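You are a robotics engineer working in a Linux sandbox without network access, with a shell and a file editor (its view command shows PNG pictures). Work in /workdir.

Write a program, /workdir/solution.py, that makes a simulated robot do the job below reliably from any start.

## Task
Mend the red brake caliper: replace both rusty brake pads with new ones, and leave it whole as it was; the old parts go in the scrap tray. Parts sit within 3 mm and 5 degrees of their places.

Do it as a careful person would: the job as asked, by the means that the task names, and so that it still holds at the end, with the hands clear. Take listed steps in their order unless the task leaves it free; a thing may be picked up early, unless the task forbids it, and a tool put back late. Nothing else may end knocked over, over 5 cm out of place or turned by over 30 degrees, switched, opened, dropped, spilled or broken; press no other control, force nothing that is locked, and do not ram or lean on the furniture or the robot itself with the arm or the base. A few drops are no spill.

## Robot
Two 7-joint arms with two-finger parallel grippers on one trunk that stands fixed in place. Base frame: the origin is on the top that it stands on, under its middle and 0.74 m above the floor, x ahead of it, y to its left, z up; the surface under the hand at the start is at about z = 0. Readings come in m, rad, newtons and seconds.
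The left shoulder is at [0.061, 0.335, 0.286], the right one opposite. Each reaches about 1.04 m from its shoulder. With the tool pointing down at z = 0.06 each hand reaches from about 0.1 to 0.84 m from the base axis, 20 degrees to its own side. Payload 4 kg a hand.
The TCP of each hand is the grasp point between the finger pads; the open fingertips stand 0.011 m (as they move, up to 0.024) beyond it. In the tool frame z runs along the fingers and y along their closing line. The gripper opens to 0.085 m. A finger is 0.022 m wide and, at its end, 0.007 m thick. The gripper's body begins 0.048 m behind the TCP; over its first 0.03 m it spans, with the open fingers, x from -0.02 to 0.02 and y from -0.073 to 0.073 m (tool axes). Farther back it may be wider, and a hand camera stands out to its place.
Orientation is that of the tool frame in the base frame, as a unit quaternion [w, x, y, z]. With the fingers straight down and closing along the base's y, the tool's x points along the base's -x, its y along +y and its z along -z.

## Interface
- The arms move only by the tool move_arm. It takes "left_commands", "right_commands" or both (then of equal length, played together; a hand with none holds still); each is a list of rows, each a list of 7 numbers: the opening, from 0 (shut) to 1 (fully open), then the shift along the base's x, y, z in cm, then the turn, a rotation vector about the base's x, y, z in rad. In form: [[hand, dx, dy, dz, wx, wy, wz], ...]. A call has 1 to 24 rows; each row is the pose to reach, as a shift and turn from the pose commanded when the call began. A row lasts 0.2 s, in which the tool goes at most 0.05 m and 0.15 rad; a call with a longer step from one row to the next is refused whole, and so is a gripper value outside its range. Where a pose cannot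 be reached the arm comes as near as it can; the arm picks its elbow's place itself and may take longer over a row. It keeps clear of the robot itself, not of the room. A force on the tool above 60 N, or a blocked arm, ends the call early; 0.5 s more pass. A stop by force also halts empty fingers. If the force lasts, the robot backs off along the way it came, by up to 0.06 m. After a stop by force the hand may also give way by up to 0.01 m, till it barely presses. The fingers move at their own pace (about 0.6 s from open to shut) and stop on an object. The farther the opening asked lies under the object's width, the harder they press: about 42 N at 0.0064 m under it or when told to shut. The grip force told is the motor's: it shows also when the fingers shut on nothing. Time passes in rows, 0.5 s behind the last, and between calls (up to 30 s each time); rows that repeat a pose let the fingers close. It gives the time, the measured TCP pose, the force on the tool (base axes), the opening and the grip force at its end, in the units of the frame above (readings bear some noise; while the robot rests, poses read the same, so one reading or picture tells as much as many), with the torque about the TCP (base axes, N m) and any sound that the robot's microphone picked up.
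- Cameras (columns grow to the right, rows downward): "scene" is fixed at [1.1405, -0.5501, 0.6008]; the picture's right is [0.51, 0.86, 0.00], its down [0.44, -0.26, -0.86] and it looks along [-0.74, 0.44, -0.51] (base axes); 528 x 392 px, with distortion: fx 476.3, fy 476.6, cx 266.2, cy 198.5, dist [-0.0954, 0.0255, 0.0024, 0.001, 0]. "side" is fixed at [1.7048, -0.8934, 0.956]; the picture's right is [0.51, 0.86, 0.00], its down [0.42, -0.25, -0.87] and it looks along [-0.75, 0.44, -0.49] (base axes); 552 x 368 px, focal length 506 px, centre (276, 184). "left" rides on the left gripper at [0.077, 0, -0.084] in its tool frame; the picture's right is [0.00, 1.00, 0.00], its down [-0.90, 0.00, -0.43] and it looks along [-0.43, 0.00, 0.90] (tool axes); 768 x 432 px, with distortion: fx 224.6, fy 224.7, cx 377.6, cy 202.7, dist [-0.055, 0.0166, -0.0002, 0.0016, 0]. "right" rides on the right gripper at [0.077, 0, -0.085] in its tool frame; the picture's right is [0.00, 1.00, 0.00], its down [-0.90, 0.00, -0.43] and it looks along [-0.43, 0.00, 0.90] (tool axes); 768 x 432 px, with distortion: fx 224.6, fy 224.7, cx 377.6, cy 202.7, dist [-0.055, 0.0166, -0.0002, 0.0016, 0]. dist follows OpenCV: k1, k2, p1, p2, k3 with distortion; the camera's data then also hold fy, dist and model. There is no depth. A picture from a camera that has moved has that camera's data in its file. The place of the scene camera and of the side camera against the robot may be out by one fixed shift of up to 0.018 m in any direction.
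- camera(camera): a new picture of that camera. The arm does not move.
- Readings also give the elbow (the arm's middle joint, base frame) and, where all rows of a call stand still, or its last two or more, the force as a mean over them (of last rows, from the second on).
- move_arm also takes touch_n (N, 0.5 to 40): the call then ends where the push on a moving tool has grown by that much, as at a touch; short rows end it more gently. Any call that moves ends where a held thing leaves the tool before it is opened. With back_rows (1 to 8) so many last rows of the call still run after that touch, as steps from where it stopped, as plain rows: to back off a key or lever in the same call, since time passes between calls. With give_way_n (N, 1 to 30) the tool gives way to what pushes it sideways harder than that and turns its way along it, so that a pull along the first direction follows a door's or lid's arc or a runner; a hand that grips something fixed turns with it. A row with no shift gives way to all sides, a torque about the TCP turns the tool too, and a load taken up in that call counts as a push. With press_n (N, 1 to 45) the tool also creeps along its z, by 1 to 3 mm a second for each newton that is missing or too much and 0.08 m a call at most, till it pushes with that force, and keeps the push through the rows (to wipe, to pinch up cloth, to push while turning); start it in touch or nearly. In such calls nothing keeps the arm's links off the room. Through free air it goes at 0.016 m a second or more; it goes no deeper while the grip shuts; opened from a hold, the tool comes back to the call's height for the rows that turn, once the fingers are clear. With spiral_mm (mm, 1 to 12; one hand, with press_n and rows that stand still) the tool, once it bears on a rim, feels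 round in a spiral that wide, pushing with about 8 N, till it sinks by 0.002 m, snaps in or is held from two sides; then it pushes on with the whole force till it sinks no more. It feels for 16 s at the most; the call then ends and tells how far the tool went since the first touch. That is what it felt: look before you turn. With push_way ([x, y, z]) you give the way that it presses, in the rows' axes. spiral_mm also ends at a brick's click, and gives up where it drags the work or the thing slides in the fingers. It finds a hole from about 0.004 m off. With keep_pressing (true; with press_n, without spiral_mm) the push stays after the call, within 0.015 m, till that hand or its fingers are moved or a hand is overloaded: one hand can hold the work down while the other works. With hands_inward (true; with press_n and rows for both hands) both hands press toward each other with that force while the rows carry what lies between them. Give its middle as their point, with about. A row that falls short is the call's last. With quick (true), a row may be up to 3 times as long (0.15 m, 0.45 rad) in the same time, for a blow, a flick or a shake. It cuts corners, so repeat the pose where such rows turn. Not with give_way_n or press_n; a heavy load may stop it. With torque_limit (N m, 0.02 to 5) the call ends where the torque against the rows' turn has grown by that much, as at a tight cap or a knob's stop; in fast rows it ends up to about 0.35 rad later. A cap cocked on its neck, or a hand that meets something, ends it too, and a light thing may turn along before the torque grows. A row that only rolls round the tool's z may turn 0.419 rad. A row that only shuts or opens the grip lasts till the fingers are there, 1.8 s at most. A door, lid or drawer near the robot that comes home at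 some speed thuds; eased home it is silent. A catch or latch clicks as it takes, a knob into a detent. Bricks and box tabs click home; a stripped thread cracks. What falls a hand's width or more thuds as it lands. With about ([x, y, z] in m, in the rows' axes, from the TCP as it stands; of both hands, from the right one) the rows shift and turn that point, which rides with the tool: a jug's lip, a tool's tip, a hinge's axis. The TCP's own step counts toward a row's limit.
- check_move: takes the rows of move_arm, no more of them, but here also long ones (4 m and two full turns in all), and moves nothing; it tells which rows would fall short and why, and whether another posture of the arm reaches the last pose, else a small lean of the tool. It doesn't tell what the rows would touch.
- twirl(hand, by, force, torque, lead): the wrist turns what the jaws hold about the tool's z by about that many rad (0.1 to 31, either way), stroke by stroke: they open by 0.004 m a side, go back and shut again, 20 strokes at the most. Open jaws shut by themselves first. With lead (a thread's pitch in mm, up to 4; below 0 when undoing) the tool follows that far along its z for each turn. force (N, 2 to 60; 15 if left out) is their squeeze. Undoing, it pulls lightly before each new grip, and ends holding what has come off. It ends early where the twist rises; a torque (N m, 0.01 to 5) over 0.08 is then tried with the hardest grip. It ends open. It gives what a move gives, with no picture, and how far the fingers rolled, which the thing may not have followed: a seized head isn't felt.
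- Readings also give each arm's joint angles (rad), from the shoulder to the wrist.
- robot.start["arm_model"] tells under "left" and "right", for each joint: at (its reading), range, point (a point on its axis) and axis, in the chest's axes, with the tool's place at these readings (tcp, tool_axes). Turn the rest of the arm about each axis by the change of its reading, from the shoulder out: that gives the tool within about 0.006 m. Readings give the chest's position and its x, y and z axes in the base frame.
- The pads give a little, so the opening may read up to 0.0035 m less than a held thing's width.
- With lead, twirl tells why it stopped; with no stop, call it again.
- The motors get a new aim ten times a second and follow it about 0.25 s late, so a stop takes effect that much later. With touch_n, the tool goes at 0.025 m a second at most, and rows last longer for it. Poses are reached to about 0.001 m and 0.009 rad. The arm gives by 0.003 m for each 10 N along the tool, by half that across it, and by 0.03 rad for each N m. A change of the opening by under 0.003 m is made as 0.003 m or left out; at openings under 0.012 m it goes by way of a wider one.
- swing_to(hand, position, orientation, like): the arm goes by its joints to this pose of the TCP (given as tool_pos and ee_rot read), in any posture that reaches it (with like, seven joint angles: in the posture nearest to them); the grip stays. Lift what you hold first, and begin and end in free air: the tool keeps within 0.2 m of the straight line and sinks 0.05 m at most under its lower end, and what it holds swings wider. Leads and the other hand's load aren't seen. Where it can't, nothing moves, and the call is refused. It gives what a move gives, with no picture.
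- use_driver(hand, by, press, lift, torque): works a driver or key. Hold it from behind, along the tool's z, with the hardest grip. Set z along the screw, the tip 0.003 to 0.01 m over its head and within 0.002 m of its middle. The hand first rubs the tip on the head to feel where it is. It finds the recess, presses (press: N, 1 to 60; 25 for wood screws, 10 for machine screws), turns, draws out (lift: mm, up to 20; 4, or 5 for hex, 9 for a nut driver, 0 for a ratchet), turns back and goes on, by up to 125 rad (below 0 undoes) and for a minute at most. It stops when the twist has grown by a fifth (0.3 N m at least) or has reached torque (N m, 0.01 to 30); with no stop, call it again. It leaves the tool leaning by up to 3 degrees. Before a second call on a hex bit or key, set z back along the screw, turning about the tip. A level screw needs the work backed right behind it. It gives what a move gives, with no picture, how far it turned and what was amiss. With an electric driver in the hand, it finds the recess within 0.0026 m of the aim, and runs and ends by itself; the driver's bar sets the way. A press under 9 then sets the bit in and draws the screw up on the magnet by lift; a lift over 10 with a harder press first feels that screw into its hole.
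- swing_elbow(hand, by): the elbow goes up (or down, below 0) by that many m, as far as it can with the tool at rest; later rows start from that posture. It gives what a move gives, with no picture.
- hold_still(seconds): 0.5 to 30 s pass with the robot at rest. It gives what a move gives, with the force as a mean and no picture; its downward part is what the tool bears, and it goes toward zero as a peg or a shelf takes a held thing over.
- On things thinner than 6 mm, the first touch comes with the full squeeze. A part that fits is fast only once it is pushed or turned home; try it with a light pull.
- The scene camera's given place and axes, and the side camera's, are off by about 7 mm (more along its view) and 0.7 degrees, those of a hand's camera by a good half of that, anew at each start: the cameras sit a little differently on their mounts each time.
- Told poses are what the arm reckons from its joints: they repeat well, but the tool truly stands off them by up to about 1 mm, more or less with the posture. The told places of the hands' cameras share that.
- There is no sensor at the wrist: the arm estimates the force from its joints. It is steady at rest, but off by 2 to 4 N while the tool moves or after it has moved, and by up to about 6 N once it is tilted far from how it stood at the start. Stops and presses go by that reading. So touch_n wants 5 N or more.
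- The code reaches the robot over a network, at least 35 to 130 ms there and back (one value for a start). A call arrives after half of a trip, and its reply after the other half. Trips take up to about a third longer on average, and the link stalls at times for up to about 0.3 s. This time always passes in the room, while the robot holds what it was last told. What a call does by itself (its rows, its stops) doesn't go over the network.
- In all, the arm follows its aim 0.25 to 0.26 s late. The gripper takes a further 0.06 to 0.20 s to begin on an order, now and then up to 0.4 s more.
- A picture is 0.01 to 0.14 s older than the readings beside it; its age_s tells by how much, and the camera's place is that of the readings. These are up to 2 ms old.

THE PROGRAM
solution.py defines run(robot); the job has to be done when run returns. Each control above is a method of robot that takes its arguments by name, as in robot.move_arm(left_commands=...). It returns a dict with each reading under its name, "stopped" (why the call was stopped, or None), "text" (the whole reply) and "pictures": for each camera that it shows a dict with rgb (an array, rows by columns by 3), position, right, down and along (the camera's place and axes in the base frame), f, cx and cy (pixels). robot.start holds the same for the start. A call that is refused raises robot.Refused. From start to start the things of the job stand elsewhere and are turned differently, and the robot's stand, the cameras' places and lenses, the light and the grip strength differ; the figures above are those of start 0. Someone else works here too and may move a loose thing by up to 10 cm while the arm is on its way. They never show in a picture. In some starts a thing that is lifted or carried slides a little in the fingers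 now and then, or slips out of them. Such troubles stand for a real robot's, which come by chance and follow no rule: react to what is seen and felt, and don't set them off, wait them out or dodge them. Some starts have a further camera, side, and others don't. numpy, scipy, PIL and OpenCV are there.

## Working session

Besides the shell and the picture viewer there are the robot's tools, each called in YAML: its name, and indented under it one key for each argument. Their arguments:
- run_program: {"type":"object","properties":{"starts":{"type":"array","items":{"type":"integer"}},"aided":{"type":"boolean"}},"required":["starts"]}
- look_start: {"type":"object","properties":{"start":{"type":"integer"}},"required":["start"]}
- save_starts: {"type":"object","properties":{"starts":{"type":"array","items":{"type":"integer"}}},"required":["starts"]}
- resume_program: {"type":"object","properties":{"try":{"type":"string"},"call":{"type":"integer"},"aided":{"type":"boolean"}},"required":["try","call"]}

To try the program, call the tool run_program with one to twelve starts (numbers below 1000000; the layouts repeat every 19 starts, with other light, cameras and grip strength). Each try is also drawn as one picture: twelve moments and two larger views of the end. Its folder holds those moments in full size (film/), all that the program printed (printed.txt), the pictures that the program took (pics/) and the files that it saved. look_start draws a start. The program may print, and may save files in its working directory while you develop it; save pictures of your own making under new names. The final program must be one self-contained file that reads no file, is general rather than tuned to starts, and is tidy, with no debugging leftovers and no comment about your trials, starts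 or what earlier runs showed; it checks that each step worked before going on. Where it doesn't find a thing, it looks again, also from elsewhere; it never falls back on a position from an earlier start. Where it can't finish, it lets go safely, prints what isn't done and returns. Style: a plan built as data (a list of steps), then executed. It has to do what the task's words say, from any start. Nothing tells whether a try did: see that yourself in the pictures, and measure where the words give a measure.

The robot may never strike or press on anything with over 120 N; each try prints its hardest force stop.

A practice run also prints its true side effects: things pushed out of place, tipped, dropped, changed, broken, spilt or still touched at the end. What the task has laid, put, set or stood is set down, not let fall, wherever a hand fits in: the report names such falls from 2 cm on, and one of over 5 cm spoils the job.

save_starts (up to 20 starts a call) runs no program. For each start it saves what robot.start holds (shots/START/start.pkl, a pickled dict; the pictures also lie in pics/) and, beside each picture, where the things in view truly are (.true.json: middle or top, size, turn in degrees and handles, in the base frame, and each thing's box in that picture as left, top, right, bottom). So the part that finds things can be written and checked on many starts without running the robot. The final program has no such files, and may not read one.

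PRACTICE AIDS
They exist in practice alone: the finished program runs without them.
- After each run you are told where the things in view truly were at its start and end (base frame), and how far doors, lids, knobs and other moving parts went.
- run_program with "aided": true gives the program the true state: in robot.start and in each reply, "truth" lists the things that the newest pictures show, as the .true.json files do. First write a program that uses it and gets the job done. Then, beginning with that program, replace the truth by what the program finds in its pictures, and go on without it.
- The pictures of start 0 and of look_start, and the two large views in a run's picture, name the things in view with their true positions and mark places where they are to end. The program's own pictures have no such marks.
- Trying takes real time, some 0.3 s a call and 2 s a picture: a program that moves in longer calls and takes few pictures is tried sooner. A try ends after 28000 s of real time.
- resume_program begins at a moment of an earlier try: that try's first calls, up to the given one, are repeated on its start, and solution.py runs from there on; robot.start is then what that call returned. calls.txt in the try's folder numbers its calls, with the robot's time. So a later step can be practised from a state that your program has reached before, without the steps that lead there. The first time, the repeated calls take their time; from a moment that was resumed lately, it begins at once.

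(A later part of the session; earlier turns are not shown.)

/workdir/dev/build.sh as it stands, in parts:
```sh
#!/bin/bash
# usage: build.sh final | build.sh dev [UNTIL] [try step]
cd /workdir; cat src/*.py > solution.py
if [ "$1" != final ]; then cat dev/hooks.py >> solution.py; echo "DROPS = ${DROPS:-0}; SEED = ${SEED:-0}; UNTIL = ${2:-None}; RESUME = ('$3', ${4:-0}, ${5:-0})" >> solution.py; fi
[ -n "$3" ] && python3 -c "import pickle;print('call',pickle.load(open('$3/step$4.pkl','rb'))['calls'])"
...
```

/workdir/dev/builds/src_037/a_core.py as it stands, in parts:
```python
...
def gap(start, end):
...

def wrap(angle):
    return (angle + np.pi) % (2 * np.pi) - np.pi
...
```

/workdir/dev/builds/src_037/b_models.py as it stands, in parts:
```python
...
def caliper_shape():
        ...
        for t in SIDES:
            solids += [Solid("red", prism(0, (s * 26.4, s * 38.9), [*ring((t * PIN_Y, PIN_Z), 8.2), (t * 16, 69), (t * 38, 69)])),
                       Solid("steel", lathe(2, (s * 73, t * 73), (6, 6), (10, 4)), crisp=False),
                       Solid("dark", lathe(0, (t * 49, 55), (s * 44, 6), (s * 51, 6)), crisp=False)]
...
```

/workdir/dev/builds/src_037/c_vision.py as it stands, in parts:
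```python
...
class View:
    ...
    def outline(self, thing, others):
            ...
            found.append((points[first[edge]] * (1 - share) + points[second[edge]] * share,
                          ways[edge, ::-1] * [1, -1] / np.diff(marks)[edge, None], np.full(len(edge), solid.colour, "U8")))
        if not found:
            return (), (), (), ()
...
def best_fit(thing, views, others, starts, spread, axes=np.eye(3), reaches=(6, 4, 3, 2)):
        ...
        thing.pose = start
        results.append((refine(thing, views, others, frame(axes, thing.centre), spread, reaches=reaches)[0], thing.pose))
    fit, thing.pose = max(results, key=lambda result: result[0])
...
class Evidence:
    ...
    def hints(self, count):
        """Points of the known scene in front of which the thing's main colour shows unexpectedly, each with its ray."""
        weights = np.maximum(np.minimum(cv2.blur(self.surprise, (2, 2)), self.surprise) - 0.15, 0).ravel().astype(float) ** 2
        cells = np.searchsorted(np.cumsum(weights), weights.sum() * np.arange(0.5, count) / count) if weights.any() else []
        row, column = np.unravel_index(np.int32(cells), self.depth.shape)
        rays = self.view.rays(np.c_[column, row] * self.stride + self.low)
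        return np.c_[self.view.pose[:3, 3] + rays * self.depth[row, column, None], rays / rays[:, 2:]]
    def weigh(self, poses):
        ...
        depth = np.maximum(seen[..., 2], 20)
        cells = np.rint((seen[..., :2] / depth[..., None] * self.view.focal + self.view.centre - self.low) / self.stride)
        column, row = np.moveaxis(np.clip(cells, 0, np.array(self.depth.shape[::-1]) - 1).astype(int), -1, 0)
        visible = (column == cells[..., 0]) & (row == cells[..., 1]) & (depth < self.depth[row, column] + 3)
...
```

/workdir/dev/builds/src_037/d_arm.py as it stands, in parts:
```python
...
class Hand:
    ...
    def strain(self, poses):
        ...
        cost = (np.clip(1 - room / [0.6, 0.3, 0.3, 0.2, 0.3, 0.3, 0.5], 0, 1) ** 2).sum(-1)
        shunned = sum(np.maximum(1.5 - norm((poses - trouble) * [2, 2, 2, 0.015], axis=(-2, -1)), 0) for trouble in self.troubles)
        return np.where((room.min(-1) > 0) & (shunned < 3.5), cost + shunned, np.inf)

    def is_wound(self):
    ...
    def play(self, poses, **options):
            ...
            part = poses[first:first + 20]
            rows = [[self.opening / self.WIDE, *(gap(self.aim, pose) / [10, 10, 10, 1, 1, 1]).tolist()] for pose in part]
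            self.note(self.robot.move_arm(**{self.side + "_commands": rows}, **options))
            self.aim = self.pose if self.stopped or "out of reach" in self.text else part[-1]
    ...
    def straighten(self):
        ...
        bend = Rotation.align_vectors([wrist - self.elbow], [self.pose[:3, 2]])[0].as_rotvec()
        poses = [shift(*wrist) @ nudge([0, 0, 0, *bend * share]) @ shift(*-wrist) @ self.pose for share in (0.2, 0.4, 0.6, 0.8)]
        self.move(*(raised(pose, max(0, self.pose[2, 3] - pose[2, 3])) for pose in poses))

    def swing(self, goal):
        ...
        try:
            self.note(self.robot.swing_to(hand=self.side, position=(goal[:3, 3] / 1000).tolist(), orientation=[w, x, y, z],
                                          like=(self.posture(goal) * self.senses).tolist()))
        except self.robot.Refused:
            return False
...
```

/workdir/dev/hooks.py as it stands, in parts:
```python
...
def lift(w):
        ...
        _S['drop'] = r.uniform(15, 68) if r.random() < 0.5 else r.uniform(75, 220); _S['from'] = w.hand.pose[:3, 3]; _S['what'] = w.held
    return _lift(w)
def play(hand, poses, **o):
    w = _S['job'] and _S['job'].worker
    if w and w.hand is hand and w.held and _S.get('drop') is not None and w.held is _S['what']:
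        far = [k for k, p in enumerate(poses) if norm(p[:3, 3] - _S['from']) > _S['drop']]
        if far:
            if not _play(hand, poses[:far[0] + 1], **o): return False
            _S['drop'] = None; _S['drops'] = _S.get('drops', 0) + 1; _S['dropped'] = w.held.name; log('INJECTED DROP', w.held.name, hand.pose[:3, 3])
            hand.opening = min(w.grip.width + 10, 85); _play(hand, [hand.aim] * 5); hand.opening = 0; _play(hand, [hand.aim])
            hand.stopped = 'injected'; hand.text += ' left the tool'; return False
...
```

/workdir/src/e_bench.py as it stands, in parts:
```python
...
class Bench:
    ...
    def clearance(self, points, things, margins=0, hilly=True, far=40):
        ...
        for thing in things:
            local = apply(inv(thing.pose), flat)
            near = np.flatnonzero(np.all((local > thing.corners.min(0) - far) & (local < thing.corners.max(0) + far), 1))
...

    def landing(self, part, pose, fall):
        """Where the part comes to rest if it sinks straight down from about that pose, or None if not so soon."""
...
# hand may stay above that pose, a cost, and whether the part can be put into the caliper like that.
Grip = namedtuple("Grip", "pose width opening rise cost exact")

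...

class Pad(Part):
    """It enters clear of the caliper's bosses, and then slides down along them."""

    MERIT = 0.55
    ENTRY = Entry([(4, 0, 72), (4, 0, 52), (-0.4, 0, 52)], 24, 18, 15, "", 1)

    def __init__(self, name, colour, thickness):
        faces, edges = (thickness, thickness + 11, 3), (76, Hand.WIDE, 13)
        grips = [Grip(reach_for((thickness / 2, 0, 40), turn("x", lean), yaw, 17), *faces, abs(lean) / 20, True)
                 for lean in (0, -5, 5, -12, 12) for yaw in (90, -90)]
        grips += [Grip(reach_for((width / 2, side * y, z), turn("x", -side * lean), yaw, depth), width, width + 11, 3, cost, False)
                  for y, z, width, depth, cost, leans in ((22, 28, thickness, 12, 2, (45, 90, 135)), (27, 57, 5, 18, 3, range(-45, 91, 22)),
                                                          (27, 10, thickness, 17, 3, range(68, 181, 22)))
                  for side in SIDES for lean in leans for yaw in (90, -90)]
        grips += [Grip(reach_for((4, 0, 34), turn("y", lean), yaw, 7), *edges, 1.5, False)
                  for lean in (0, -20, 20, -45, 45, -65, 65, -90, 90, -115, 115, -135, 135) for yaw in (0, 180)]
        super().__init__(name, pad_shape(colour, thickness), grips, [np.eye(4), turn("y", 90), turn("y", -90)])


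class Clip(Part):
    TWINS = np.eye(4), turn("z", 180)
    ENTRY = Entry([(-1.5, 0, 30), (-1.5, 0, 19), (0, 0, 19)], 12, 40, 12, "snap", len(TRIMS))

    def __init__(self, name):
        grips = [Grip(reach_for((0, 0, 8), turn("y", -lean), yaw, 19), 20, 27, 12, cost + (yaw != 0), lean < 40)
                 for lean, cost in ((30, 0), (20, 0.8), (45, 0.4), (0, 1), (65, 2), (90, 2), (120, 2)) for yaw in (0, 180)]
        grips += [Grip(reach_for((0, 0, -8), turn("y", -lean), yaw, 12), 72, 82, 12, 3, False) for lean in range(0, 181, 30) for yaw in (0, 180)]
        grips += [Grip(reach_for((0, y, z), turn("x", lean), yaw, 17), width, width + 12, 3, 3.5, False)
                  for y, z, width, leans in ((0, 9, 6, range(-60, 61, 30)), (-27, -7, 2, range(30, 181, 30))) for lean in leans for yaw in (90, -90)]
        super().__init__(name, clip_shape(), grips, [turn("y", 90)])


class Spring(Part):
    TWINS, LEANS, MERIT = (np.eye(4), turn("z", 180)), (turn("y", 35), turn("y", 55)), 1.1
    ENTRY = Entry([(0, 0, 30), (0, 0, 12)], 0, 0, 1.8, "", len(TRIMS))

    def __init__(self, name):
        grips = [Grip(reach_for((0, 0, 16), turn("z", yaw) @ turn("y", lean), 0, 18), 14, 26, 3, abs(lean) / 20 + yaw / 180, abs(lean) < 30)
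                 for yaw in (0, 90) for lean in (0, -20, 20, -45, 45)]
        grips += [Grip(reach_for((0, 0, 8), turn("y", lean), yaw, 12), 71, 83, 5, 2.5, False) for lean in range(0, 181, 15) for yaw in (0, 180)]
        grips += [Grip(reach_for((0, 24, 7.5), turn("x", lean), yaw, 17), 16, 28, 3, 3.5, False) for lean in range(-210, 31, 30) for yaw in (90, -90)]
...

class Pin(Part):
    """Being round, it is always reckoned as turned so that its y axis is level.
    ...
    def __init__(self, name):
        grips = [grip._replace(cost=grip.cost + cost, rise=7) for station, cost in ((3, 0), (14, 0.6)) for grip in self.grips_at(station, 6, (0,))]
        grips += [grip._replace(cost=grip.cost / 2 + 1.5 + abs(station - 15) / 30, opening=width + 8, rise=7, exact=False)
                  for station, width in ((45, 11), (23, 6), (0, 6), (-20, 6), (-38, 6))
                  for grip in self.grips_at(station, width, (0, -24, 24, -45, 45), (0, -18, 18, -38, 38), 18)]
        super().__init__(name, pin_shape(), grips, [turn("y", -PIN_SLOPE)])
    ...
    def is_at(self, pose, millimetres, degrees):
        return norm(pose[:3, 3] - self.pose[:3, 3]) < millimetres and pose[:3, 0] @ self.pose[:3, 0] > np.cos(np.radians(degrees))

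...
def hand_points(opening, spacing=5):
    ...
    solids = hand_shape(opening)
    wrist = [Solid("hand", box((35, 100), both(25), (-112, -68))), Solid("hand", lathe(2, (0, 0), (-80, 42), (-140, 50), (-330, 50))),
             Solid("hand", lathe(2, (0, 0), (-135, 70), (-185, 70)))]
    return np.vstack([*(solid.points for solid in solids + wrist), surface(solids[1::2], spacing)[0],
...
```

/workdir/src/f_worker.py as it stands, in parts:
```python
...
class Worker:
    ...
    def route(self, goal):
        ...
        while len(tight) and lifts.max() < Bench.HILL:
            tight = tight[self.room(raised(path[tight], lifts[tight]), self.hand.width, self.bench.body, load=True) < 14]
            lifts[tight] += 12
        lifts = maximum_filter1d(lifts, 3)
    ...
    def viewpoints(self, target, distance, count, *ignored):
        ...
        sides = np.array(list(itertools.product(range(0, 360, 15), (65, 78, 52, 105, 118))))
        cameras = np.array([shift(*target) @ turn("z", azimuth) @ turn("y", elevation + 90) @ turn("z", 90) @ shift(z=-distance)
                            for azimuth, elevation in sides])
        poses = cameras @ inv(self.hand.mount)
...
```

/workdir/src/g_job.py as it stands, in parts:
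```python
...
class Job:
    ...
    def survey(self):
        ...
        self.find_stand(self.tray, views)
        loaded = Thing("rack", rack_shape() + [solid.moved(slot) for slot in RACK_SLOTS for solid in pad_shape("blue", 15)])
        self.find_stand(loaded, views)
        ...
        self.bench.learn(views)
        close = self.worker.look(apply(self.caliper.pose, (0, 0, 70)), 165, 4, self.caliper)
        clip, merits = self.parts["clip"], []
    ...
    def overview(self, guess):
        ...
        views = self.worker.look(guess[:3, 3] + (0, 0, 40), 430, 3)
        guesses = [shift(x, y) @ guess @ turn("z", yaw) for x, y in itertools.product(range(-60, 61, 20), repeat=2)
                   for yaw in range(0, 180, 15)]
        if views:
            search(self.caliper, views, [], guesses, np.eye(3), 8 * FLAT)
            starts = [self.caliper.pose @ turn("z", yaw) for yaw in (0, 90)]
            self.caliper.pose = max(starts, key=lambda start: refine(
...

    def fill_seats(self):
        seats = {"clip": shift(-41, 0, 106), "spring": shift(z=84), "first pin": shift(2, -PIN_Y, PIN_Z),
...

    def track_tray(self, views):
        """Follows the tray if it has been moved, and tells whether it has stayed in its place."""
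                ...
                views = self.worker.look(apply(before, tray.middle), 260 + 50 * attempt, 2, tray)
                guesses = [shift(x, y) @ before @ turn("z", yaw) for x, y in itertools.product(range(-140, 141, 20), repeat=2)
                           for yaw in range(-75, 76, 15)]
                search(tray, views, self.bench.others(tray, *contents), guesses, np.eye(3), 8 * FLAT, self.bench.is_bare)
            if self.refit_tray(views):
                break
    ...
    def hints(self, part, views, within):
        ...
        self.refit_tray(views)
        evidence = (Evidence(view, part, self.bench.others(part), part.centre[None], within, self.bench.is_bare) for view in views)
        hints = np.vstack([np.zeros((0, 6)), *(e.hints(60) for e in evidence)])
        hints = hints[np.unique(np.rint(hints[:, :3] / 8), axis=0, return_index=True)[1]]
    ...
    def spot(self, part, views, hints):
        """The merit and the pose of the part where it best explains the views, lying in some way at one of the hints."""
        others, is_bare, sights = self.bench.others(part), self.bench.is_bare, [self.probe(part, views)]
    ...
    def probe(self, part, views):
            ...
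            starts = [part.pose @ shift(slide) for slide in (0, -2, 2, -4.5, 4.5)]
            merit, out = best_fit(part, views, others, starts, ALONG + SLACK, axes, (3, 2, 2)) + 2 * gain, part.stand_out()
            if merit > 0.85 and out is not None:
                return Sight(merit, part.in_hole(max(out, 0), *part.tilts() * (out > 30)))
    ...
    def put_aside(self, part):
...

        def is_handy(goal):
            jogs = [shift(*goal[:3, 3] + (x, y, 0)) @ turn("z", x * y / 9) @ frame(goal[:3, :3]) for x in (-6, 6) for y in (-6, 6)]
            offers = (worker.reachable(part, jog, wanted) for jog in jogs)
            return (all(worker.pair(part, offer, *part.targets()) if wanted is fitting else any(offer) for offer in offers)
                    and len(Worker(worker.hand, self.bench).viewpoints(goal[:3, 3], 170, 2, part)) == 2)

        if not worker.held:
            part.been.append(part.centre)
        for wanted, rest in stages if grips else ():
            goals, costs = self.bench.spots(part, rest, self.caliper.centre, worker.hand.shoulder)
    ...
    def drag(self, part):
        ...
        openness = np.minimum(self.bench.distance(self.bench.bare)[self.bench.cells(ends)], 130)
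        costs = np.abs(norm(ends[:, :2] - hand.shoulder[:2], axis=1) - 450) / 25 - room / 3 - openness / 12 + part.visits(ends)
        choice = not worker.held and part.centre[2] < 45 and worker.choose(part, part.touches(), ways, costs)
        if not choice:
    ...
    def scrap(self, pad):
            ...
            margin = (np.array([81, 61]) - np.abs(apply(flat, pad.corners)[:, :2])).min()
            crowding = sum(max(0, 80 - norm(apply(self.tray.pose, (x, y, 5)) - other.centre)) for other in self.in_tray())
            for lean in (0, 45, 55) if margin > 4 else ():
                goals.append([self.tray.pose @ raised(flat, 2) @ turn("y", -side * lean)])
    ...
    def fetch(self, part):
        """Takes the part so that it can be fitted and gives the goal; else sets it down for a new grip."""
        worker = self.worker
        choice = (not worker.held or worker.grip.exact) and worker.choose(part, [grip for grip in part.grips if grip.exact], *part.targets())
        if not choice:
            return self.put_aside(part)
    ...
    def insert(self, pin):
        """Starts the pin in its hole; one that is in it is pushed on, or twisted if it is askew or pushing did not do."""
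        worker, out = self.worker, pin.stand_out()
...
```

```bash
cd /workdir && cp -r src dev/builds/src_038 && cat > /tmp/ed3.py <<'E'
exec(open('/workdir/dev/ed.py').read())
sub('b_models.py','''            solids += [Solid("red", prism(0, (s * 26.4, s * 38.9), [*ring((t * PIN_Y, PIN_Z), 8.2), (t * 16, 69), (t * 38, 69)])),
''','''            boss = [*ring((t * PIN_Y, PIN_Z), 8.2), (t * 16, 69), (t * 38, 69)]
            solids += [Solid("red", prism(0, (s * 26.4, s * 38.9), boss)),
''')
sub('c_vision.py','''                          ways[edge, ::-1] * [1, -1] / np.diff(marks)[edge, None], np.full(len(edge), solid.colour, "U8")))''',
'''                          ways[edge, ::-1] * [1, -1] / np.diff(marks)[edge, None],
                          np.full(len(edge), solid.colour, "U8")))''')
sub('c_vision.py','''        results.append((refine(thing, views, others, frame(axes, thing.centre), spread, reaches=reaches)[0], thing.pose))''',
'''        fit, _ = refine(thing, views, others, frame(axes, thing.centre), spread, reaches=reaches)
        results.append((fit, thing.pose))''')
between('c_vision.py','        weights = np.maximum(np.minimum(cv2.blur','        rays = self.view.rays(np.c_[column','''        smooth = np.minimum(cv2.blur(self.surprise, (2, 2)), self.surprise)
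        totals = np.cumsum(np.maximum(smooth - 0.15, 0).astype(float) ** 2)
        cells = np.searchsorted(totals, totals[-1] * np.arange(0.5, count) / count) if totals[-1] else []
        row, column = np.unravel_index(np.int32(cells), self.depth.shape)
''')
sub('c_vision.py','''        cells = np.rint((seen[..., :2] / depth[..., None] * self.view.focal + self.view.centre - self.low) / self.stride)
''','''        pixels = seen[..., :2] / depth[..., None] * self.view.focal + self.view.centre
        cells = np.rint((pixels - self.low) / self.stride)
''')
sub('d_arm.py','''        shunned = sum(np.maximum(1.5 - norm((poses - trouble) * [2, 2, 2, 0.015], axis=(-2, -1)), 0) for trouble in self.troubles)
''','''        shunned = sum(np.maximum(1.5 - norm((poses - trouble) * [2, 2, 2, 0.015], axis=(-2, -1)), 0)
                      for trouble in self.troubles)
''')
sub('d_arm.py','''            rows = [[self.opening / self.WIDE, *(gap(self.aim, pose) / [10, 10, 10, 1, 1, 1]).tolist()] for pose in part]
''','''            steps = [gap(self.aim, pose) / [10, 10, 10, 1, 1, 1] for pose in part]
            rows = [[self.opening / self.WIDE, *step.tolist()] for step in steps]
''')
sub('d_arm.py','''@ shift(*-wrist) @ self.pose for share in (0.2, 0.4, 0.6, 0.8)]''','''@ shift(*-wrist) @ self.pose
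                 for share in (0.2, 0.4, 0.6, 0.8)]''')
between('d_arm.py','''        try:
            self.note(self.robot.swing_to''','        except self.robot.Refused','''        position, like = (goal[:3, 3] / 1000).tolist(), (self.posture(goal) * self.senses).tolist()
        try:
            self.note(self.robot.swing_to(hand=self.side, position=position, orientation=[w, x, y, z], like=like))
''')
between('e_bench.py','            local = apply(inv(thing.pose), flat)','    def landing','''            local, low, high = apply(inv(thing.pose), flat), thing.corners.min(0), thing.corners.max(0)
            near = np.flatnonzero(np.all((local > low - far) & (local < high + far), 1))
            for solid in thing.solids if len(near) else ():
                room[near] = np.minimum(room[near], (local[near] @ solid.planes[:, :3].T + solid.planes[:, 3]).max(1))
        heights = points[..., 2] - hilly * self.hills[self.cells(points)]
        return np.minimum(room.reshape(heights.shape) - margins, heights)

''')
between('e_bench.py','class Pad(Part):','class Pin(Part):','''class Pad(Part):
    """It is fitted by its top, entering clear of the caliper's bosses and then sliding down along them.

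    Otherwise it can be held by the faces of its side, an ear or a corner, or across its edges.
    """

    MERIT = 0.55
    ENTRY = Entry([(4, 0, 72), (4, 0, 52), (-0.4, 0, 52)], entered=24, force=18, landed=15, sound="", tries=1)

    def __init__(self, name, colour, thickness):
        grips = [Grip(reach_for((thickness / 2, 0, 40), turn("x", lean), yaw, 17), thickness, thickness + 11, 3,
                      abs(lean) / 20, True)
                 for lean in (0, -5, 5, -12, 12) for yaw in (90, -90)]
        grips += [Grip(reach_for((width / 2, s * y, z), turn("x", -s * lean), yaw, depth), width, width + 11, 3, cost)
                  for y, z, width, depth, cost, leans in ((22, 28, thickness, 12, 2, (45, 90, 135)),
                                                          (27, 57, 5, 18, 3, range(-45, 91, 22)),
                                                          (27, 10, thickness, 17, 3, range(68, 181, 22)))
                  for s in SIDES for lean in leans for yaw in (90, -90)]
        grips += [Grip(reach_for((4, 0, 34), turn("y", lean), yaw, 7), 76, Hand.WIDE, 13, 1.5)
                  for lean in (0, -20, 20, -45, 45, -65, 65, -90, 90, -115, 115, -135, 135) for yaw in (0, 180)]
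        super().__init__(name, pad_shape(colour, thickness), grips, [np.eye(4), turn("y", 90), turn("y", -90)])


class Clip(Part):
    """It is fitted by the edges of its tab; otherwise it can be held by the ends of its bar or by its faces."""

    TWINS = np.eye(4), turn("z", 180)
    ENTRY = Entry([(-1.5, 0, 30), (-1.5, 0, 19), (0, 0, 19)], entered=12, force=40, landed=12, sound="snap", tries=8)

    def __init__(self, name):
        grips = [Grip(reach_for((0, 0, 8), turn("y", -lean), yaw, 19), 20, 27, 12, cost + (yaw != 0), lean < 40)
                 for lean, cost in ((30, 0), (20, 0.8), (45, 0.4), (0, 1), (65, 2), (90, 2), (120, 2))
                 for yaw in (0, 180)]
        grips += [Grip(reach_for((0, 0, -8), turn("y", -lean), yaw, 12), 72, 82, 12, 3)
                  for lean in range(0, 181, 30) for yaw in (0, 180)]
        grips += [Grip(reach_for((0, y, z), turn("x", lean), yaw, 17), width, width + 12, 3, 3.5)
                  for y, z, width, leans in ((0, 9, 6, range(-60, 61, 30)), (-27, -7, 2, range(30, 181, 30)))
                  for lean in leans for yaw in (90, -90)]
        super().__init__(name, clip_shape(), grips, [turn("y", 90)])


class Spring(Part):
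    """It is fitted by its knob; otherwise it can be held by the ends or the edges of its long arm."""

    TWINS, LEANS, MERIT = (np.eye(4), turn("z", 180)), (turn("y", 35), turn("y", 55)), 1.1
    ENTRY = Entry([(0, 0, 30), (0, 0, 12)], entered=0, force=0, landed=1.8, sound="", tries=8)

    def __init__(self, name):
        grips = [Grip(reach_for((0, 0, 16), turn("z", yaw) @ turn("y", lean), 0, 18), 14, 26, 3,
                      abs(lean) / 20 + yaw / 180, abs(lean) < 30)
                 for yaw in (0, 90) for lean in (0, -20, 20, -45, 45)]
        grips += [Grip(reach_for((0, 0, 8), turn("y", lean), yaw, 12), 71, 83, 5, 2.5)
                  for lean in range(0, 181, 15) for yaw in (0, 180)]
        grips += [Grip(reach_for((0, 24, 7.5), turn("x", lean), yaw, 17), 16, 28, 3, 3.5)
                  for lean in range(-210, 31, 30) for yaw in (90, -90)]
        super().__init__(name, spring_shape(), grips, [np.eye(4), turn("y", 143.3), turn("y", 180)])


''')
sub('e_bench.py','Grip = namedtuple("Grip", "pose width opening rise cost exact")','Grip = namedtuple("Grip", "pose width opening rise cost exact", defaults=[False])')
between('e_bench.py','        grips = [grip._replace(cost=grip.cost + cost, rise=7)','                  for station, width in ((45','''        grips = [grip._replace(cost=grip.cost + cost, rise=7)
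                 for station, cost in ((3, 0), (14, 0.6)) for grip in self.grips_at(station, 6, (0,))]
        grips += [Grip(grip.pose, width, width + 8, 7, grip.cost / 2 + 1.5 + abs(station - 15) / 30)
''')
sub('e_bench.py','''        return norm(pose[:3, 3] - self.pose[:3, 3]) < millimetres and pose[:3, 0] @ self.pose[:3, 0] > np.cos(np.radians(degrees))''',
'''        return (norm(pose[:3, 3] - self.pose[:3, 3]) < millimetres
                and pose[:3, 0] @ self.pose[:3, 0] > np.cos(np.radians(degrees)))''')
sub('e_bench.py','''(-112, -68))), Solid("hand", lathe''','''(-112, -68))),
             Solid("hand", lathe''')
sub('f_worker.py','''            tight = tight[self.room(raised(path[tight], lifts[tight]), self.hand.width, self.bench.body, load=True) < 14]
''','''            rooms = self.room(raised(path[tight], lifts[tight]), self.hand.width, self.bench.body, load=True)
            tight = tight[rooms < 14]
''')
sub('f_worker.py','''@ turn("z", 90) @ shift(z=-distance)
                            for azimuth, elevation in sides])''','''@ turn("z", 90)
                            for azimuth, elevation in sides]) @ shift(z=-distance)''')
between('g_job.py','        loaded = Thing("rack"','        close = self.worker.look','''        self.find_rack(views)
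        self.bench.learn(views)
''')
sub('g_job.py','''    def track_tray(self, views):''','''    def find_rack(self, views):
        """Finds the rack with the new pads in it; the nearer pad is the first."""
        pads = [solid.moved(slot) for slot in RACK_SLOTS for solid in pad_shape("blue", 15)]
        loaded = Thing("rack", rack_shape() + pads)
        self.find_stand(loaded, views)
        self.rack.pose = loaded.pose
        slots = sorted(loaded.pose @ RACK_SLOTS, key=lambda slot: norm(slot[:3, 3] - self.worker.hand.shoulder))
        self.parts["first new pad"].pose, self.parts["second new pad"].pose = slots

    def track_tray(self, views):''')
between('g_job.py','            starts = [self.caliper.pose @ turn("z", yaw) for yaw in (0, 90)]','    def fill_seats','''            turned = [Thing("caliper", self.caliper.solids, self.caliper.pose @ turn("z", yaw)) for yaw in (0, 90)]
            fits = [refine(thing, list(map(copy, views)), [], thing.pose, 8 * FLAT, LENS_PLAY, (8, 6, 4, 3))[0]
                    for thing in turned]
            self.caliper.pose = self.caliper.pose @ turn("z", 90 * np.argmax(fits))
            if self.calibrate(views, (8, 6, 4, 3)) > 0.5:
                return views
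        self.caliper.pose = None

    def calibrate(self, views, reaches):
        """Fits the caliper and the camera's seat on its mount to the views, and tells how well that went."""
        caliper = self.caliper
        fit, move = refine(caliper, views, self.bench.others(caliper), caliper.pose, 8 * FLAT, LENS_PLAY, reaches)
        self.worker.lens = self.worker.lens @ move
        return fit

''')
between('g_job.py','                guesses = [shift(x, y) @ before','            if self.refit_tray(views):','''                guesses = around(before, range(-140, 141, 20), range(-75, 76, 15))
                others = self.bench.others(tray, *contents)
                search(tray, views, others, guesses, np.eye(3), 8 * FLAT, self.bench.is_bare)
''')
between('g_job.py','        guesses = [shift(x, y) @ guess @','        if views:','''        guesses = around(guess, range(-60, 61, 20), range(0, 180, 15))
''')
sub('a_core.py','''def wrap(angle):''','''def around(pose, offsets, yaws):
    """The pose shifted by each pair of the offsets and turned by each of the yaws."""
    return [shift(x, y) @ pose @ turn("z", yaw) for x, y, yaw in itertools.product(offsets, offsets, yaws)]


def wrap(angle):''')
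between('g_job.py','        evidence = (Evidence(view, part','        hints = np.vstack([np.zeros((0, 6))','''        others = self.bench.others(part)
        evidence = (Evidence(view, part, others, part.centre[None], within, self.bench.is_bare) for view in views)
''')
sub('g_job.py','"""The merit and the pose of the part where it best explains the views, lying in some way at one of the hints."""','"""The merit and the pose in which the part, lying in some way at one of the hints, best explains the views."""')
sub('g_job.py','''            merit, out = best_fit(part, views, others, starts, ALONG + SLACK, axes, (3, 2, 2)) + 2 * gain, part.stand_out()
''','''            merit = best_fit(part, views, others, starts, ALONG + SLACK, axes, (3, 2, 2)) + 2 * gain
            out = part.stand_out()
''')
between('g_job.py','        def is_handy(goal):','        if not worker.held:\n            part.been','''        def is_handy(goal):
            """Whether the part can be seen there and taken again, even if it comes to lie a little off."""
            jogs = [shift(*goal[:3, 3] + (x, y, 0)) @ turn("z", x * y / 9) @ frame(goal[:3, :3])
                    for x in both(6) for y in both(6)]
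            offers = (worker.reachable(part, jog, wanted) for jog in jogs)
            takes = (worker.pair(part, offer, *part.targets()) if wanted is fitting else any(offer) for offer in offers)
            return all(takes) and len(Worker(worker.hand, self.bench).viewpoints(goal[:3, 3], 170, 2, part)) == 2

''')
sub('g_job.py','''        costs = np.abs(norm(ends[:, :2] - hand.shoulder[:2], axis=1) - 450) / 25 - room / 3 - openness / 12 + part.visits(ends)
''','''        stretch = np.abs(norm(ends[:, :2] - hand.shoulder[:2], axis=1) - 450)
        costs = stretch / 25 - room / 3 - openness / 12 + part.visits(ends)
''')
sub('g_job.py','''            crowding = sum(max(0, 80 - norm(apply(self.tray.pose, (x, y, 5)) - other.centre)) for other in self.in_tray())
''','''            place = apply(self.tray.pose, (x, y, 5))
            crowding = sum(max(0, 80 - norm(place - other.centre)) for other in self.in_tray())
''')
sub('g_job.py','''        worker = self.worker
        choice = (not worker.held or worker.grip.exact) and worker.choose(part, [grip for grip in part.grips if grip.exact], *part.targets())
''','''        worker, grips = self.worker, [grip for grip in part.grips if grip.exact]
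        choice = (not worker.held or worker.grip.exact) and worker.choose(part, grips, *part.targets())
''')
sub('g_job.py','"""Starts the pin in its hole; one that is in it is pushed on, or twisted if it is askew or pushing did not do."""','"""Starts the pin in its hole or pushes it on; if it is askew or pushing did not do, twists it on."""')
E
python3 /tmp/ed3.py; python3 dev/lint.py; dev/build.sh dev
```

```text
unused def run
```

```bash
cd /workdir && cat > dev/e33.py <<'E'
exec(open('/workdir/dev/lib.py').read())
job=Job(FakeRobot(pickle.load(open('/workdir/runs/028_start141/start.pkl','rb')))); n=0
for f in sorted(sum((glob.glob(f'/workdir/runs/{g}_*/v/*.pkl') for g in sys.argv[1:]),[])):
    p=pickle.load(open(f,'rb')); d=p['state']
    if not d['held']: continue
    part=job.parts[d['held']]; part.pose=d['poses'][d['held']][0]; v=H_(); v.truth=p['truth']; t=true(v,part)
    if not t: continue
    e=1e3*np.array(t['centre'])-part.centre; n+=1
    if norm(e)>2.3: print(f[14:-4],d['held'],'world',e,'tool',e@d['pose'][:3,:3],'tilt',t['tilt'],'%.0f'%np.degrees(np.arccos(part.pose[2,2 if 'pad' in part.name else 0])))
print(n)
E
python3 dev/e33.py 026 027 028 029 030 037 | cut -c1-150 | tail -40
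```

```text
026_start9/v/0563 second pin world [-6.24 -0.26  1.1 ] tool [-6.23  0.26 -1.14] tilt 90 90
027_start115/v/0532 first pin world [-0.5  -9.65 -0.56] tool [-9.14 -0.34  3.16] tilt 93 90
027_start115/v/0700 second pin world [-0.63 -5.44 -0.33] tool [-5.15 -0.56  1.81] tilt 92 90
027_start116/v/0488 first pin world [2.49 0.02 1.45] tool [ 2.48 -0.01 -1.46] tilt 88 90
027_start116/v/0575 second pin world [ 3.65 -0.49  0.74] tool [ 3.65  0.48 -0.76] tilt 91 90
027_start118/v/0445 first pin world [3.02 0.38 0.54] tool [ 3.02 -0.36 -0.56] tilt 91 90
027_start119/v/0628 second pin world [18.35 -0.11  0.54] tool [18.35  0.15 -0.61] tilt 89 90
027_start122/v/0591 first pin world [-5.57 -0.71  0.22] tool [-5.57  0.7  -0.23] tilt 89 90
027_start122/v/0691 second pin world [-4.69 -0.27  0.17] tool [-4.69  0.28 -0.17] tilt 90 90
027_start126/v/0548 second pin world [-2.22  0.23  0.68] tool [-2.22 -0.22 -0.69] tilt 91 90
027_start127/v/0323 second old pad world [ 4.26 -3.43 -4.25] tool [-2.36  0.47  6.5 ] tilt 46 45
027_start127/v/0518 first pin world [ 3.27 -0.43  0.67] tool [ 3.26  0.46 -0.7 ] tilt 90 90
027_start127/v/0598 second pin world [ 2.29 -0.84  0.68] tool [ 2.28  0.85 -0.7 ] tilt 90 90
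027_start130/v/0491 first pin world [-2.76  0.34  0.41] tool [-2.76 -0.35 -0.44] tilt 91 90
028_start134/v/0544 first pin world [ -1.09 -13.06  -2.52] tool [-11.92  -0.54   5.96] tilt 93 90
028_start134/v/0774 second pin world [  1.15 -17.75   3.61] tool [-18.12   0.37   0.88] tilt 87 90
028_start141/v/0695 first pin world [-4.42 -0.19  0.82] tool [-4.41  0.17 -0.87] tilt 89 90
028_start147/v/0492 first pin world [2.27 0.21 0.52] tool [ 2.27 -0.21 -0.53] tilt 90 90
029_start157/v/0308 first old pad world [ 5.29 -0.8  -4.51] tool [-3.49 -0.33  6.05] tilt 45 45
030_start170/v/0456 first pin world [-2.32 -1.18  0.4 ] tool [-2.32  1.18 -0.39] tilt 90 90
030_start171/v/0430 first pin world [ 2.15 -0.17  2.25] tool [ 2.15  0.17 -2.26] tilt 88 90
030_start172/v/0871 first pin world [ 0.07 -2.77  0.87] tool [-2.9  -0.14 -0.1 ] tilt 90 90
030_start172/v/0956 second pin world [ 0.05 -7.2   1.97] tool [-7.45 -0.43 -0.03] tilt 87 90
030_start175/v/0653 second pin world [ 2.33 -0.55  0.47] tool [ 2.32  0.56 -0.48] tilt 90 90
030_start177/v/0581 first pin world [-26.94  -0.32   0.4 ] tool [-26.94   0.32  -0.56] tilt 90 90
030_start177/v/0658 first pin world [-24.89  -0.22   1.51] tool [-24.9    0.22  -1.31] tilt 89 90
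030_start178/v/0610 first pin world [3.16 0.86 0.49] tool [ 3.16 -0.84 -0.49] tilt 90 90
030_start182/v/0578 first pin world [30.04 -0.36  0.07] tool [30.03  0.54 -0.19] tilt 91 90
030_start182/v/0794 second pin world [19.23 -0.46  0.37] tool [19.23  0.54 -0.36] tilt 89 90
030_start183/v/0621 second pin world [-5.66  0.01  0.59] tool [-5.65 -0.03 -0.66] tilt 90 90
030_start184/v/0528 second pin world [ 6.15 -0.1   0.6 ] tool [ 6.15  0.1  -0.62] tilt 90 90
030_start187/v/0527 first pin world [-17.25  -0.73  -0.01] tool [-17.25   0.69  -0.06] tilt 89 90
030_start188/v/0516 first pin world [1.72 0.21 2.12] tool [ 1.72 -0.21 -2.11] tilt 88 90
030_start188/v/0623 second pin world [ 3.78 -0.18  0.26] tool [ 3.78  0.18 -0.27] tilt 90 90
037_start189/v/0717 first pin world [-5.23 -0.16  0.98] tool [-5.23  0.16 -0.97] tilt 90 90
037_start189/v/0825 second pin world [-2.32  0.25  0.55] tool [-2.32 -0.26 -0.56] tilt 90 90
037_start190/v/0673 first pin world [1.6  0.52 1.9 ] tool [ 1.58 -0.52 -1.92] tilt 89 90
037_start191/v/0379 second old pad world [ 1.33  2.69 -3.3 ] tool [1.   0.26 4.34] tilt 45 45
037_start193/v/0733 first pin world [4.34 0.6  0.63] tool [ 4.34 -0.6  -0.65] tilt 90 90
158
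```

```bash
cd /workdir && python3 - <<'E'
s=open('dev/hooks.py').read()
s=s.replace('''    return _lift(w)
def play''','''    _S['slide'] = (r.uniform(20, 200), r.uniform(3, 9), w.held, w.hand.pose[:3, 3]) if r.random() < SLIDES and w.held.name != _S.get('slid') else None
    return _lift(w)
def play''')
s=s.replace('''    w = _S['job'] and _S['job'].worker
    if w and w.hand is hand and w.held and _S.get('drop')''','''    w = _S['job'] and _S['job'].worker
    sl = _S.get('slide')
    if sl and w.held is not sl[2]: _S['slide'] = None
    elif sl and norm(poses[-1][:3, 3] - sl[3]) > sl[0]:
        y = hand.pose[:3, 1]; up = (np.array([0, 0, 1.]) - y * y[2]) * sl[1] * (0.4 if 'pin' in w.held.name else 1); _S['slide'] = None; _S['slid'] = w.held.name
        w.grip = w.grip._replace(pose=w.grip.pose @ inv(hand.pose) @ shift(*-up) @ hand.pose); log('INJECTED SLIDE', w.held.name, up)
    if w and w.hand is hand and w.held and _S.get('drop')''')
open('dev/hooks.py','w').write(s)
s=open('dev/build.sh').read().replace('DROPS = ${DROPS:-0};','DROPS = ${DROPS:-0}; SLIDES = ${SLIDES:-0};'); open('dev/build.sh','w').write(s)
E
SLIDES=0.5 DROPS=0.08 SEED=5 dev/build.sh dev; tail -1 solution.py; cp solution.py dev/builds/039.py; cp -r src dev/builds/src_039; python3 -c "print([(s,s%19) for s in range(200,220)])"
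```

```text
DROPS = 0.08; SLIDES = 0.5; SEED = 5; UNTIL = None; RESUME = ('', 0, 0)
[(200, 10), (201, 11), (202, 12), (203, 13), (204, 14), (205, 15), (206, 16), (207, 17), (208, 18), (209, 0), (210, 1), (211, 2), (212, 3), (213, 4), (214, 5), (215, 6), (216, 7), (217, 8), (218, 9), (219, 10)]
```

run_program:
  starts: [200,202,204,205,208,210,214,218]
  aided: true

```text
start 200: the program ran to its end; ended at 1542 s after 851 calls; force stops 0; side effects: none; picture: runs/039_start200/film.png
truly, at the start (base frame, m): new brake pad middle [0.198, -0.155, 0.036], turned 0.0 degrees; new brake pad middle [0.262, -0.155, 0.036], turned 0.0 degrees; cross spring middle [0.47, -0.135, 0.095], turned 0.0 degrees; pad pin middle [0.472, -0.162, 0.096], turned -92.0 degrees; pad pin middle [0.472, -0.108, 0.096], turned -92.0 degrees; pin clip middle [0.429, -0.135, 0.106], turned 0.0 degrees; rusty brake pad middle [0.448, -0.135, 0.072], turned 0.0 degrees; rusty brake pad middle [0.492, -0.135, 0.072], turned 180.0 degrees; scrap top [0.751, -0.118, 0.004], turned -13.0 degrees; leaflet middle [0.423, 0.123, 0.133], turned -5.0 degrees; scrap tray middle [0.751, -0.118, 0.015], turned -13.0 degrees
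truly, at the end (base frame, m): new brake pad middle [0.489, -0.135, 0.072], turned 180.0 degrees; new brake pad middle [0.451, -0.135, 0.072], turned 0.0 degrees; cross spring middle [0.47, -0.135, 0.095], turned 0.0 degrees; pad pin middle [0.473, -0.162, 0.096], turned 91.0 degrees; pad pin middle [0.472, -0.108, 0.096], turned 91.0 degrees; pin clip middle [0.429, -0.135, 0.106], turned 0.0 degrees; rusty brake pad middle [0.716, -0.121, 0.008], turned -8.0 degrees; rusty brake pad middle [0.788, -0.128, 0.008], turned 113.0 degrees; scrap top [0.751, -0.118, 0.004], turned -13.0 degrees; leaflet middle [0.423, 0.123, 0.133], turned -5.0 degrees
Both pads are replaced and the caliper is whole again.

start 202: the program ran to its end; ended at 1401 s after 752 calls; force stops 0; side effects: none; picture: runs/039_start202/film.png
truly, at the start (base frame, m): new brake pad middle [0.802, 0.155, 0.036], turned 180.0 degrees; new brake pad middle [0.738, 0.155, 0.036], turned 180.0 degrees; cross spring middle [0.53, 0.135, 0.095], turned 180.0 degrees; pad pin middle [0.528, 0.162, 0.096], turned 88.0 degrees; pad pin middle [0.528, 0.108, 0.096], turned 88.0 degrees; pin clip middle [0.571, 0.135, 0.106], turned 180.0 degrees; rusty brake pad middle [0.552, 0.135, 0.072], turned 180.0 degrees; rusty brake pad middle [0.508, 0.135, 0.072], turned 0.0 degrees; scrap top [0.258, 0.23, 0.004], turned -176.0 degrees; leaflet middle [0.556, -0.139, 0.133], turned 177.0 degrees; scrap tray middle [0.258, 0.23, 0.015], turned -176.0 degrees
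truly, at the end (base frame, m): new brake pad middle [0.549, 0.135, 0.072], turned -180.0 degrees; new brake pad middle [0.511, 0.134, 0.072], turned 0.0 degrees; cross spring middle [0.53, 0.135, 0.095], turned 180.0 degrees; pad pin middle [0.528, 0.162, 0.096], turned 90.0 degrees; pad pin middle [0.528, 0.108, 0.096], turned -90.0 degrees; pin clip middle [0.571, 0.135, 0.106], turned -180.0 degrees; rusty brake pad middle [0.214, 0.215, 0.008], turned -16.0 degrees; rusty brake pad middle [0.287, 0.242, 0.008], turned 159.0 degrees; scrap top [0.258, 0.23, 0.004], turned -176.0 degrees; scrap tray middle [0.258, 0.23, 0.015], turned -176.0 degrees; leaflet middle [0.556, -0.139, 0.133], turned 177.0 degrees
Both pads are replaced and the caliper is whole again.

start 204: the program ran to its end; ended at 1707 s after 844 calls; force stops 0; side effects: none; picture: runs/039_start204/film.png
truly, at the start (base frame, m): new brake pad middle [0.198, -0.155, 0.036], turned 0.0 degrees; new brake pad middle [0.262, -0.155, 0.036], turned 0.0 degrees; cross spring middle [0.47, -0.135, 0.095], turned 0.0 degrees; pad pin middle [0.472, -0.162, 0.096], turned -92.0 degrees; pad pin middle [0.472, -0.108, 0.096], turned -92.0 degrees; pin clip middle [0.429, -0.135, 0.106], turned 0.0 degrees; rusty brake pad middle [0.448, -0.135, 0.072], turned 0.0 degrees; rusty brake pad middle [0.492, -0.135, 0.072], turned 180.0 degrees; scrap top [0.678, -0.209, 0.004], turned -26.0 degrees; leaflet middle [0.4, 0.131, 0.133], turned -1.0 degrees; scrap tray middle [0.678, -0.209, 0.015], turned -26.0 degrees
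truly, at the end (base frame, m): new brake pad middle [0.489, -0.135, 0.072], turned 180.0 degrees; new brake pad middle [0.451, -0.135, 0.072], turned 0.0 degrees; cross spring middle [0.47, -0.136, 0.095], turned 0.0 degrees; pad pin middle [0.471, -0.162, 0.096], turned 90.0 degrees; pad pin middle [0.472, -0.108, 0.096], turned -90.0 degrees; pin clip middle [0.429, -0.135, 0.106], turned 180.0 degrees; rusty brake pad middle [0.662, -0.177, 0.012], turned 157.0 degrees; rusty brake pad middle [0.709, -0.229, 0.008], turned -58.0 degrees; scrap top [0.678, -0.209, 0.004], turned -26.0 degrees; leaflet middle [0.4, 0.131, 0.133], turned -1.0 degrees; scrap tray middle [0.678, -0.209, 0.015], turned -26.0 degrees
Both pads are replaced and the caliper is whole again.

start 205: the program ran to its end; ended at 1576 s after 652 calls; force stops 0; side effects: none; picture: runs/039_start205/film.png
truly, at the start (base frame, m): new brake pad middle [0.145, 0.202, 0.036], turned -90.0 degrees; new brake pad middle [0.145, 0.138, 0.036], turned -90.0 degrees; cross spring middle [0.165, -0.07, 0.095], turned -90.0 degrees; pad pin middle [0.138, -0.072, 0.096], turned 178.0 degrees; pad pin middle [0.192, -0.072, 0.096], turned 178.0 degrees; pin clip middle [0.165, -0.029, 0.106], turned -90.0 degrees; rusty brake pad middle [0.165, -0.048, 0.072], turned -90.0 degrees; rusty brake pad middle [0.165, -0.092, 0.072], turned 90.0 degrees; scrap top [0.22, -0.335, 0.004], turned -69.0 degrees; leaflet middle [0.418, 0.055, 0.133], turned -69.0 degrees; scrap tray middle [0.22, -0.335, 0.015], turned -69.0 degrees
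truly, at the end (base frame, m): new brake pad middle [0.166, -0.089, 0.072], turned 90.0 degrees; new brake pad middle [0.144, 0.139, 0.036], turned -90.0 degrees; cross spring middle [0.4, -0.439, 0.012], turned 135.0 degrees; pad pin middle [0.3, -0.16, 0.004], turned -3.0 degrees; pad pin middle [0.359, -0.319, 0.004], turned 22.0 degrees; pin clip middle [0.499, -0.479, 0.003], turned 120.0 degrees; rusty brake pad middle [0.212, -0.285, 0.008], turned 113.0 degrees; rusty brake pad middle [0.224, -0.365, 0.008], turned -65.0 degrees; scrap top [0.22, -0.335, 0.004], turned -69.0 degrees; leaflet middle [0.418, 0.055, 0.133], turned -69.0 degrees
Stopped, because the second new pad was not found. Not done: fit the second new pad; put the spring back; push the first pin home; push the second pin home; snap the clip on.

start 208: the program ran to its end; ended at 2015 s after 959 calls; force stops 0; side effects: none; picture: runs/039_start208/film.png
truly, at the start (base frame, m): new brake pad middle [0.802, 0.155, 0.036], turned 180.0 degrees; new brake pad middle [0.738, 0.155, 0.036], turned 180.0 degrees; cross spring middle [0.53, 0.135, 0.095], turned 180.0 degrees; pad pin middle [0.528, 0.162, 0.096], turned 88.0 degrees; pad pin middle [0.528, 0.108, 0.096], turned 88.0 degrees; pin clip middle [0.571, 0.135, 0.106], turned 180.0 degrees; rusty brake pad middle [0.552, 0.135, 0.072], turned 180.0 degrees; rusty brake pad middle [0.508, 0.135, 0.072], turned 0.0 degrees; scrap top [0.256, 0.256, 0.004], turned -154.0 degrees; leaflet middle [0.452, -0.143, 0.133], turned -169.0 degrees; scrap tray middle [0.256, 0.256, 0.015], turned -154.0 degrees
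truly, at the end (base frame, m): new brake pad middle [0.549, 0.135, 0.072], turned 180.0 degrees; new brake pad middle [0.511, 0.135, 0.072], turned 0.0 degrees; cross spring middle [0.53, 0.136, 0.095], turned -180.0 degrees; pad pin middle [0.528, 0.162, 0.096], turned -92.0 degrees; pad pin middle [0.528, 0.108, 0.096], turned -91.0 degrees; pin clip middle [0.571, 0.135, 0.106], turned -180.0 degrees; rusty brake pad middle [0.218, 0.224, 0.008], turned -16.0 degrees; rusty brake pad middle [0.276, 0.285, 0.008], turned -12.0 degrees; scrap top [0.256, 0.256, 0.004], turned -154.0 degrees; leaflet middle [0.452, -0.143, 0.133], turned -169.0 degrees; scrap tray middle [0.256, 0.256, 0.015], turned -154.0 degrees
Both pads are replaced and the caliper is whole again.

start 210: the program ran to its end; ended at 1973 s after 1003 calls; force stops 0; side effects: none; picture: runs/039_start210/film.png
truly, at the start (base frame, m): new brake pad middle [0.145, 0.202, 0.036], turned -90.0 degrees; new brake pad middle [0.145, 0.138, 0.036], turned -90.0 degrees; cross spring middle [0.165, -0.07, 0.095], turned -90.0 degrees; pad pin middle [0.138, -0.072, 0.096], turned 178.0 degrees; pad pin middle [0.192, -0.072, 0.096], turned 178.0 degrees; pin clip middle [0.165, -0.029, 0.106], turned -90.0 degrees; rusty brake pad middle [0.165, -0.048, 0.072], turned -90.0 degrees; rusty brake pad middle [0.165, -0.092, 0.072], turned 90.0 degrees; scrap top [0.224, -0.352, 0.004], turned -105.0 degrees; leaflet middle [0.43, 0.022, 0.133], turned -89.0 degrees; scrap tray middle [0.224, -0.352, 0.015], turned -105.0 degrees
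truly, at the end (base frame, m): new brake pad middle [0.166, -0.051, 0.072], turned -90.0 degrees; new brake pad middle [0.165, -0.089, 0.072], turned 90.0 degrees; cross spring middle [0.166, -0.07, 0.095], turned -91.0 degrees; pad pin middle [0.138, -0.072, 0.096], turned -1.0 degrees; pad pin middle [0.192, -0.072, 0.096], turned 155.0 degrees; pin clip middle [0.165, -0.029, 0.106], turned -90.0 degrees; rusty brake pad middle [0.226, -0.392, 0.008], turned 74.0 degrees; rusty brake pad middle [0.21, -0.316, 0.008], turned 166.0 degrees; scrap top [0.224, -0.352, 0.004], turned -105.0 degrees; leaflet middle [0.43, 0.022, 0.133], turned -89.0 degrees
Both pads are replaced and the caliper is whole again.

start 214: the program ran to its end; ended at 1703 s after 870 calls; force stops 0; side effects: none; picture: runs/039_start214/film.png
truly, at the start (base frame, m): new brake pad middle [0.198, -0.155, 0.036], turned 0.0 degrees; new brake pad middle [0.262, -0.155, 0.036], turned 0.0 degrees; cross spring middle [0.47, -0.135, 0.095], turned 0.0 degrees; pad pin middle [0.472, -0.162, 0.096], turned -92.0 degrees; pad pin middle [0.472, -0.108, 0.096], turned -92.0 degrees; pin clip middle [0.429, -0.135, 0.106], turned 0.0 degrees; rusty brake pad middle [0.448, -0.135, 0.072], turned 0.0 degrees; rusty brake pad middle [0.492, -0.135, 0.072], turned 180.0 degrees; scrap top [0.727, -0.183, 0.004], turned 33.0 degrees; leaflet middle [0.47, 0.13, 0.133], turned -8.0 degrees
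truly, at the end (base frame, m): new brake pad middle [0.488, -0.135, 0.072], turned 179.0 degrees; new brake pad middle [0.451, -0.135, 0.072], turned 0.0 degrees; cross spring middle [0.47, -0.135, 0.095], turned 0.0 degrees; pad pin middle [0.471, -0.162, 0.096], turned 89.0 degrees; pad pin middle [0.472, -0.108, 0.096], turned 89.0 degrees; pin clip middle [0.429, -0.135, 0.106], turned 0.0 degrees; rusty brake pad middle [0.761, -0.145, 0.008], turned -124.0 degrees; rusty brake pad middle [0.714, -0.197, 0.008], turned 19.0 degrees; scrap top [0.727, -0.183, 0.004], turned 33.0 degrees; leaflet middle [0.47, 0.13, 0.133], turned -8.0 degrees
Both pads are replaced and the caliper is whole again.

start 218: the program ran to its end; ended at 1672 s after 903 calls; force stops 1, the hardest at 60 N; side effects: none; picture: runs/039_start218/film.png
truly, at the start (base frame, m): new brake pad middle [0.802, 0.155, 0.036], turned 180.0 degrees; new brake pad middle [0.738, 0.155, 0.036], turned 180.0 degrees; cross spring middle [0.53, 0.135, 0.095], turned 180.0 degrees; pad pin middle [0.528, 0.162, 0.096], turned 88.0 degrees; pad pin middle [0.528, 0.108, 0.096], turned 88.0 degrees; pin clip middle [0.571, 0.135, 0.106], turned 180.0 degrees; rusty brake pad middle [0.552, 0.135, 0.072], turned 180.0 degrees; rusty brake pad middle [0.508, 0.135, 0.072], turned 0.0 degrees; scrap top [0.227, 0.252, 0.004], turned 170.0 degrees; leaflet middle [0.63, -0.085, 0.133], turned -164.0 degrees; scrap tray middle [0.227, 0.252, 0.015], turned 170.0 degrees
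truly, at the end (base frame, m): new brake pad middle [0.549, 0.136, 0.072], turned -180.0 degrees; new brake pad middle [0.511, 0.135, 0.072], turned 0.0 degrees; cross spring middle [0.529, 0.135, 0.095], turned -180.0 degrees; pad pin middle [0.528, 0.162, 0.096], turned -90.0 degrees; pad pin middle [0.528, 0.108, 0.096], turned -90.0 degrees; pin clip middle [0.571, 0.135, 0.106], turned 180.0 degrees; rusty brake pad middle [0.181, 0.247, 0.011], turned -10.0 degrees; rusty brake pad middle [0.244, 0.249, 0.008], turned -178.0 degrees; scrap top [0.227, 0.252, 0.004], turned 170.0 degrees; leaflet middle [0.63, -0.085, 0.133], turned -164.0 degrees; scrap tray middle [0.227, 0.252, 0.015], turned 170.0 degrees
Both pads are replaced and the caliper is whole again.
```

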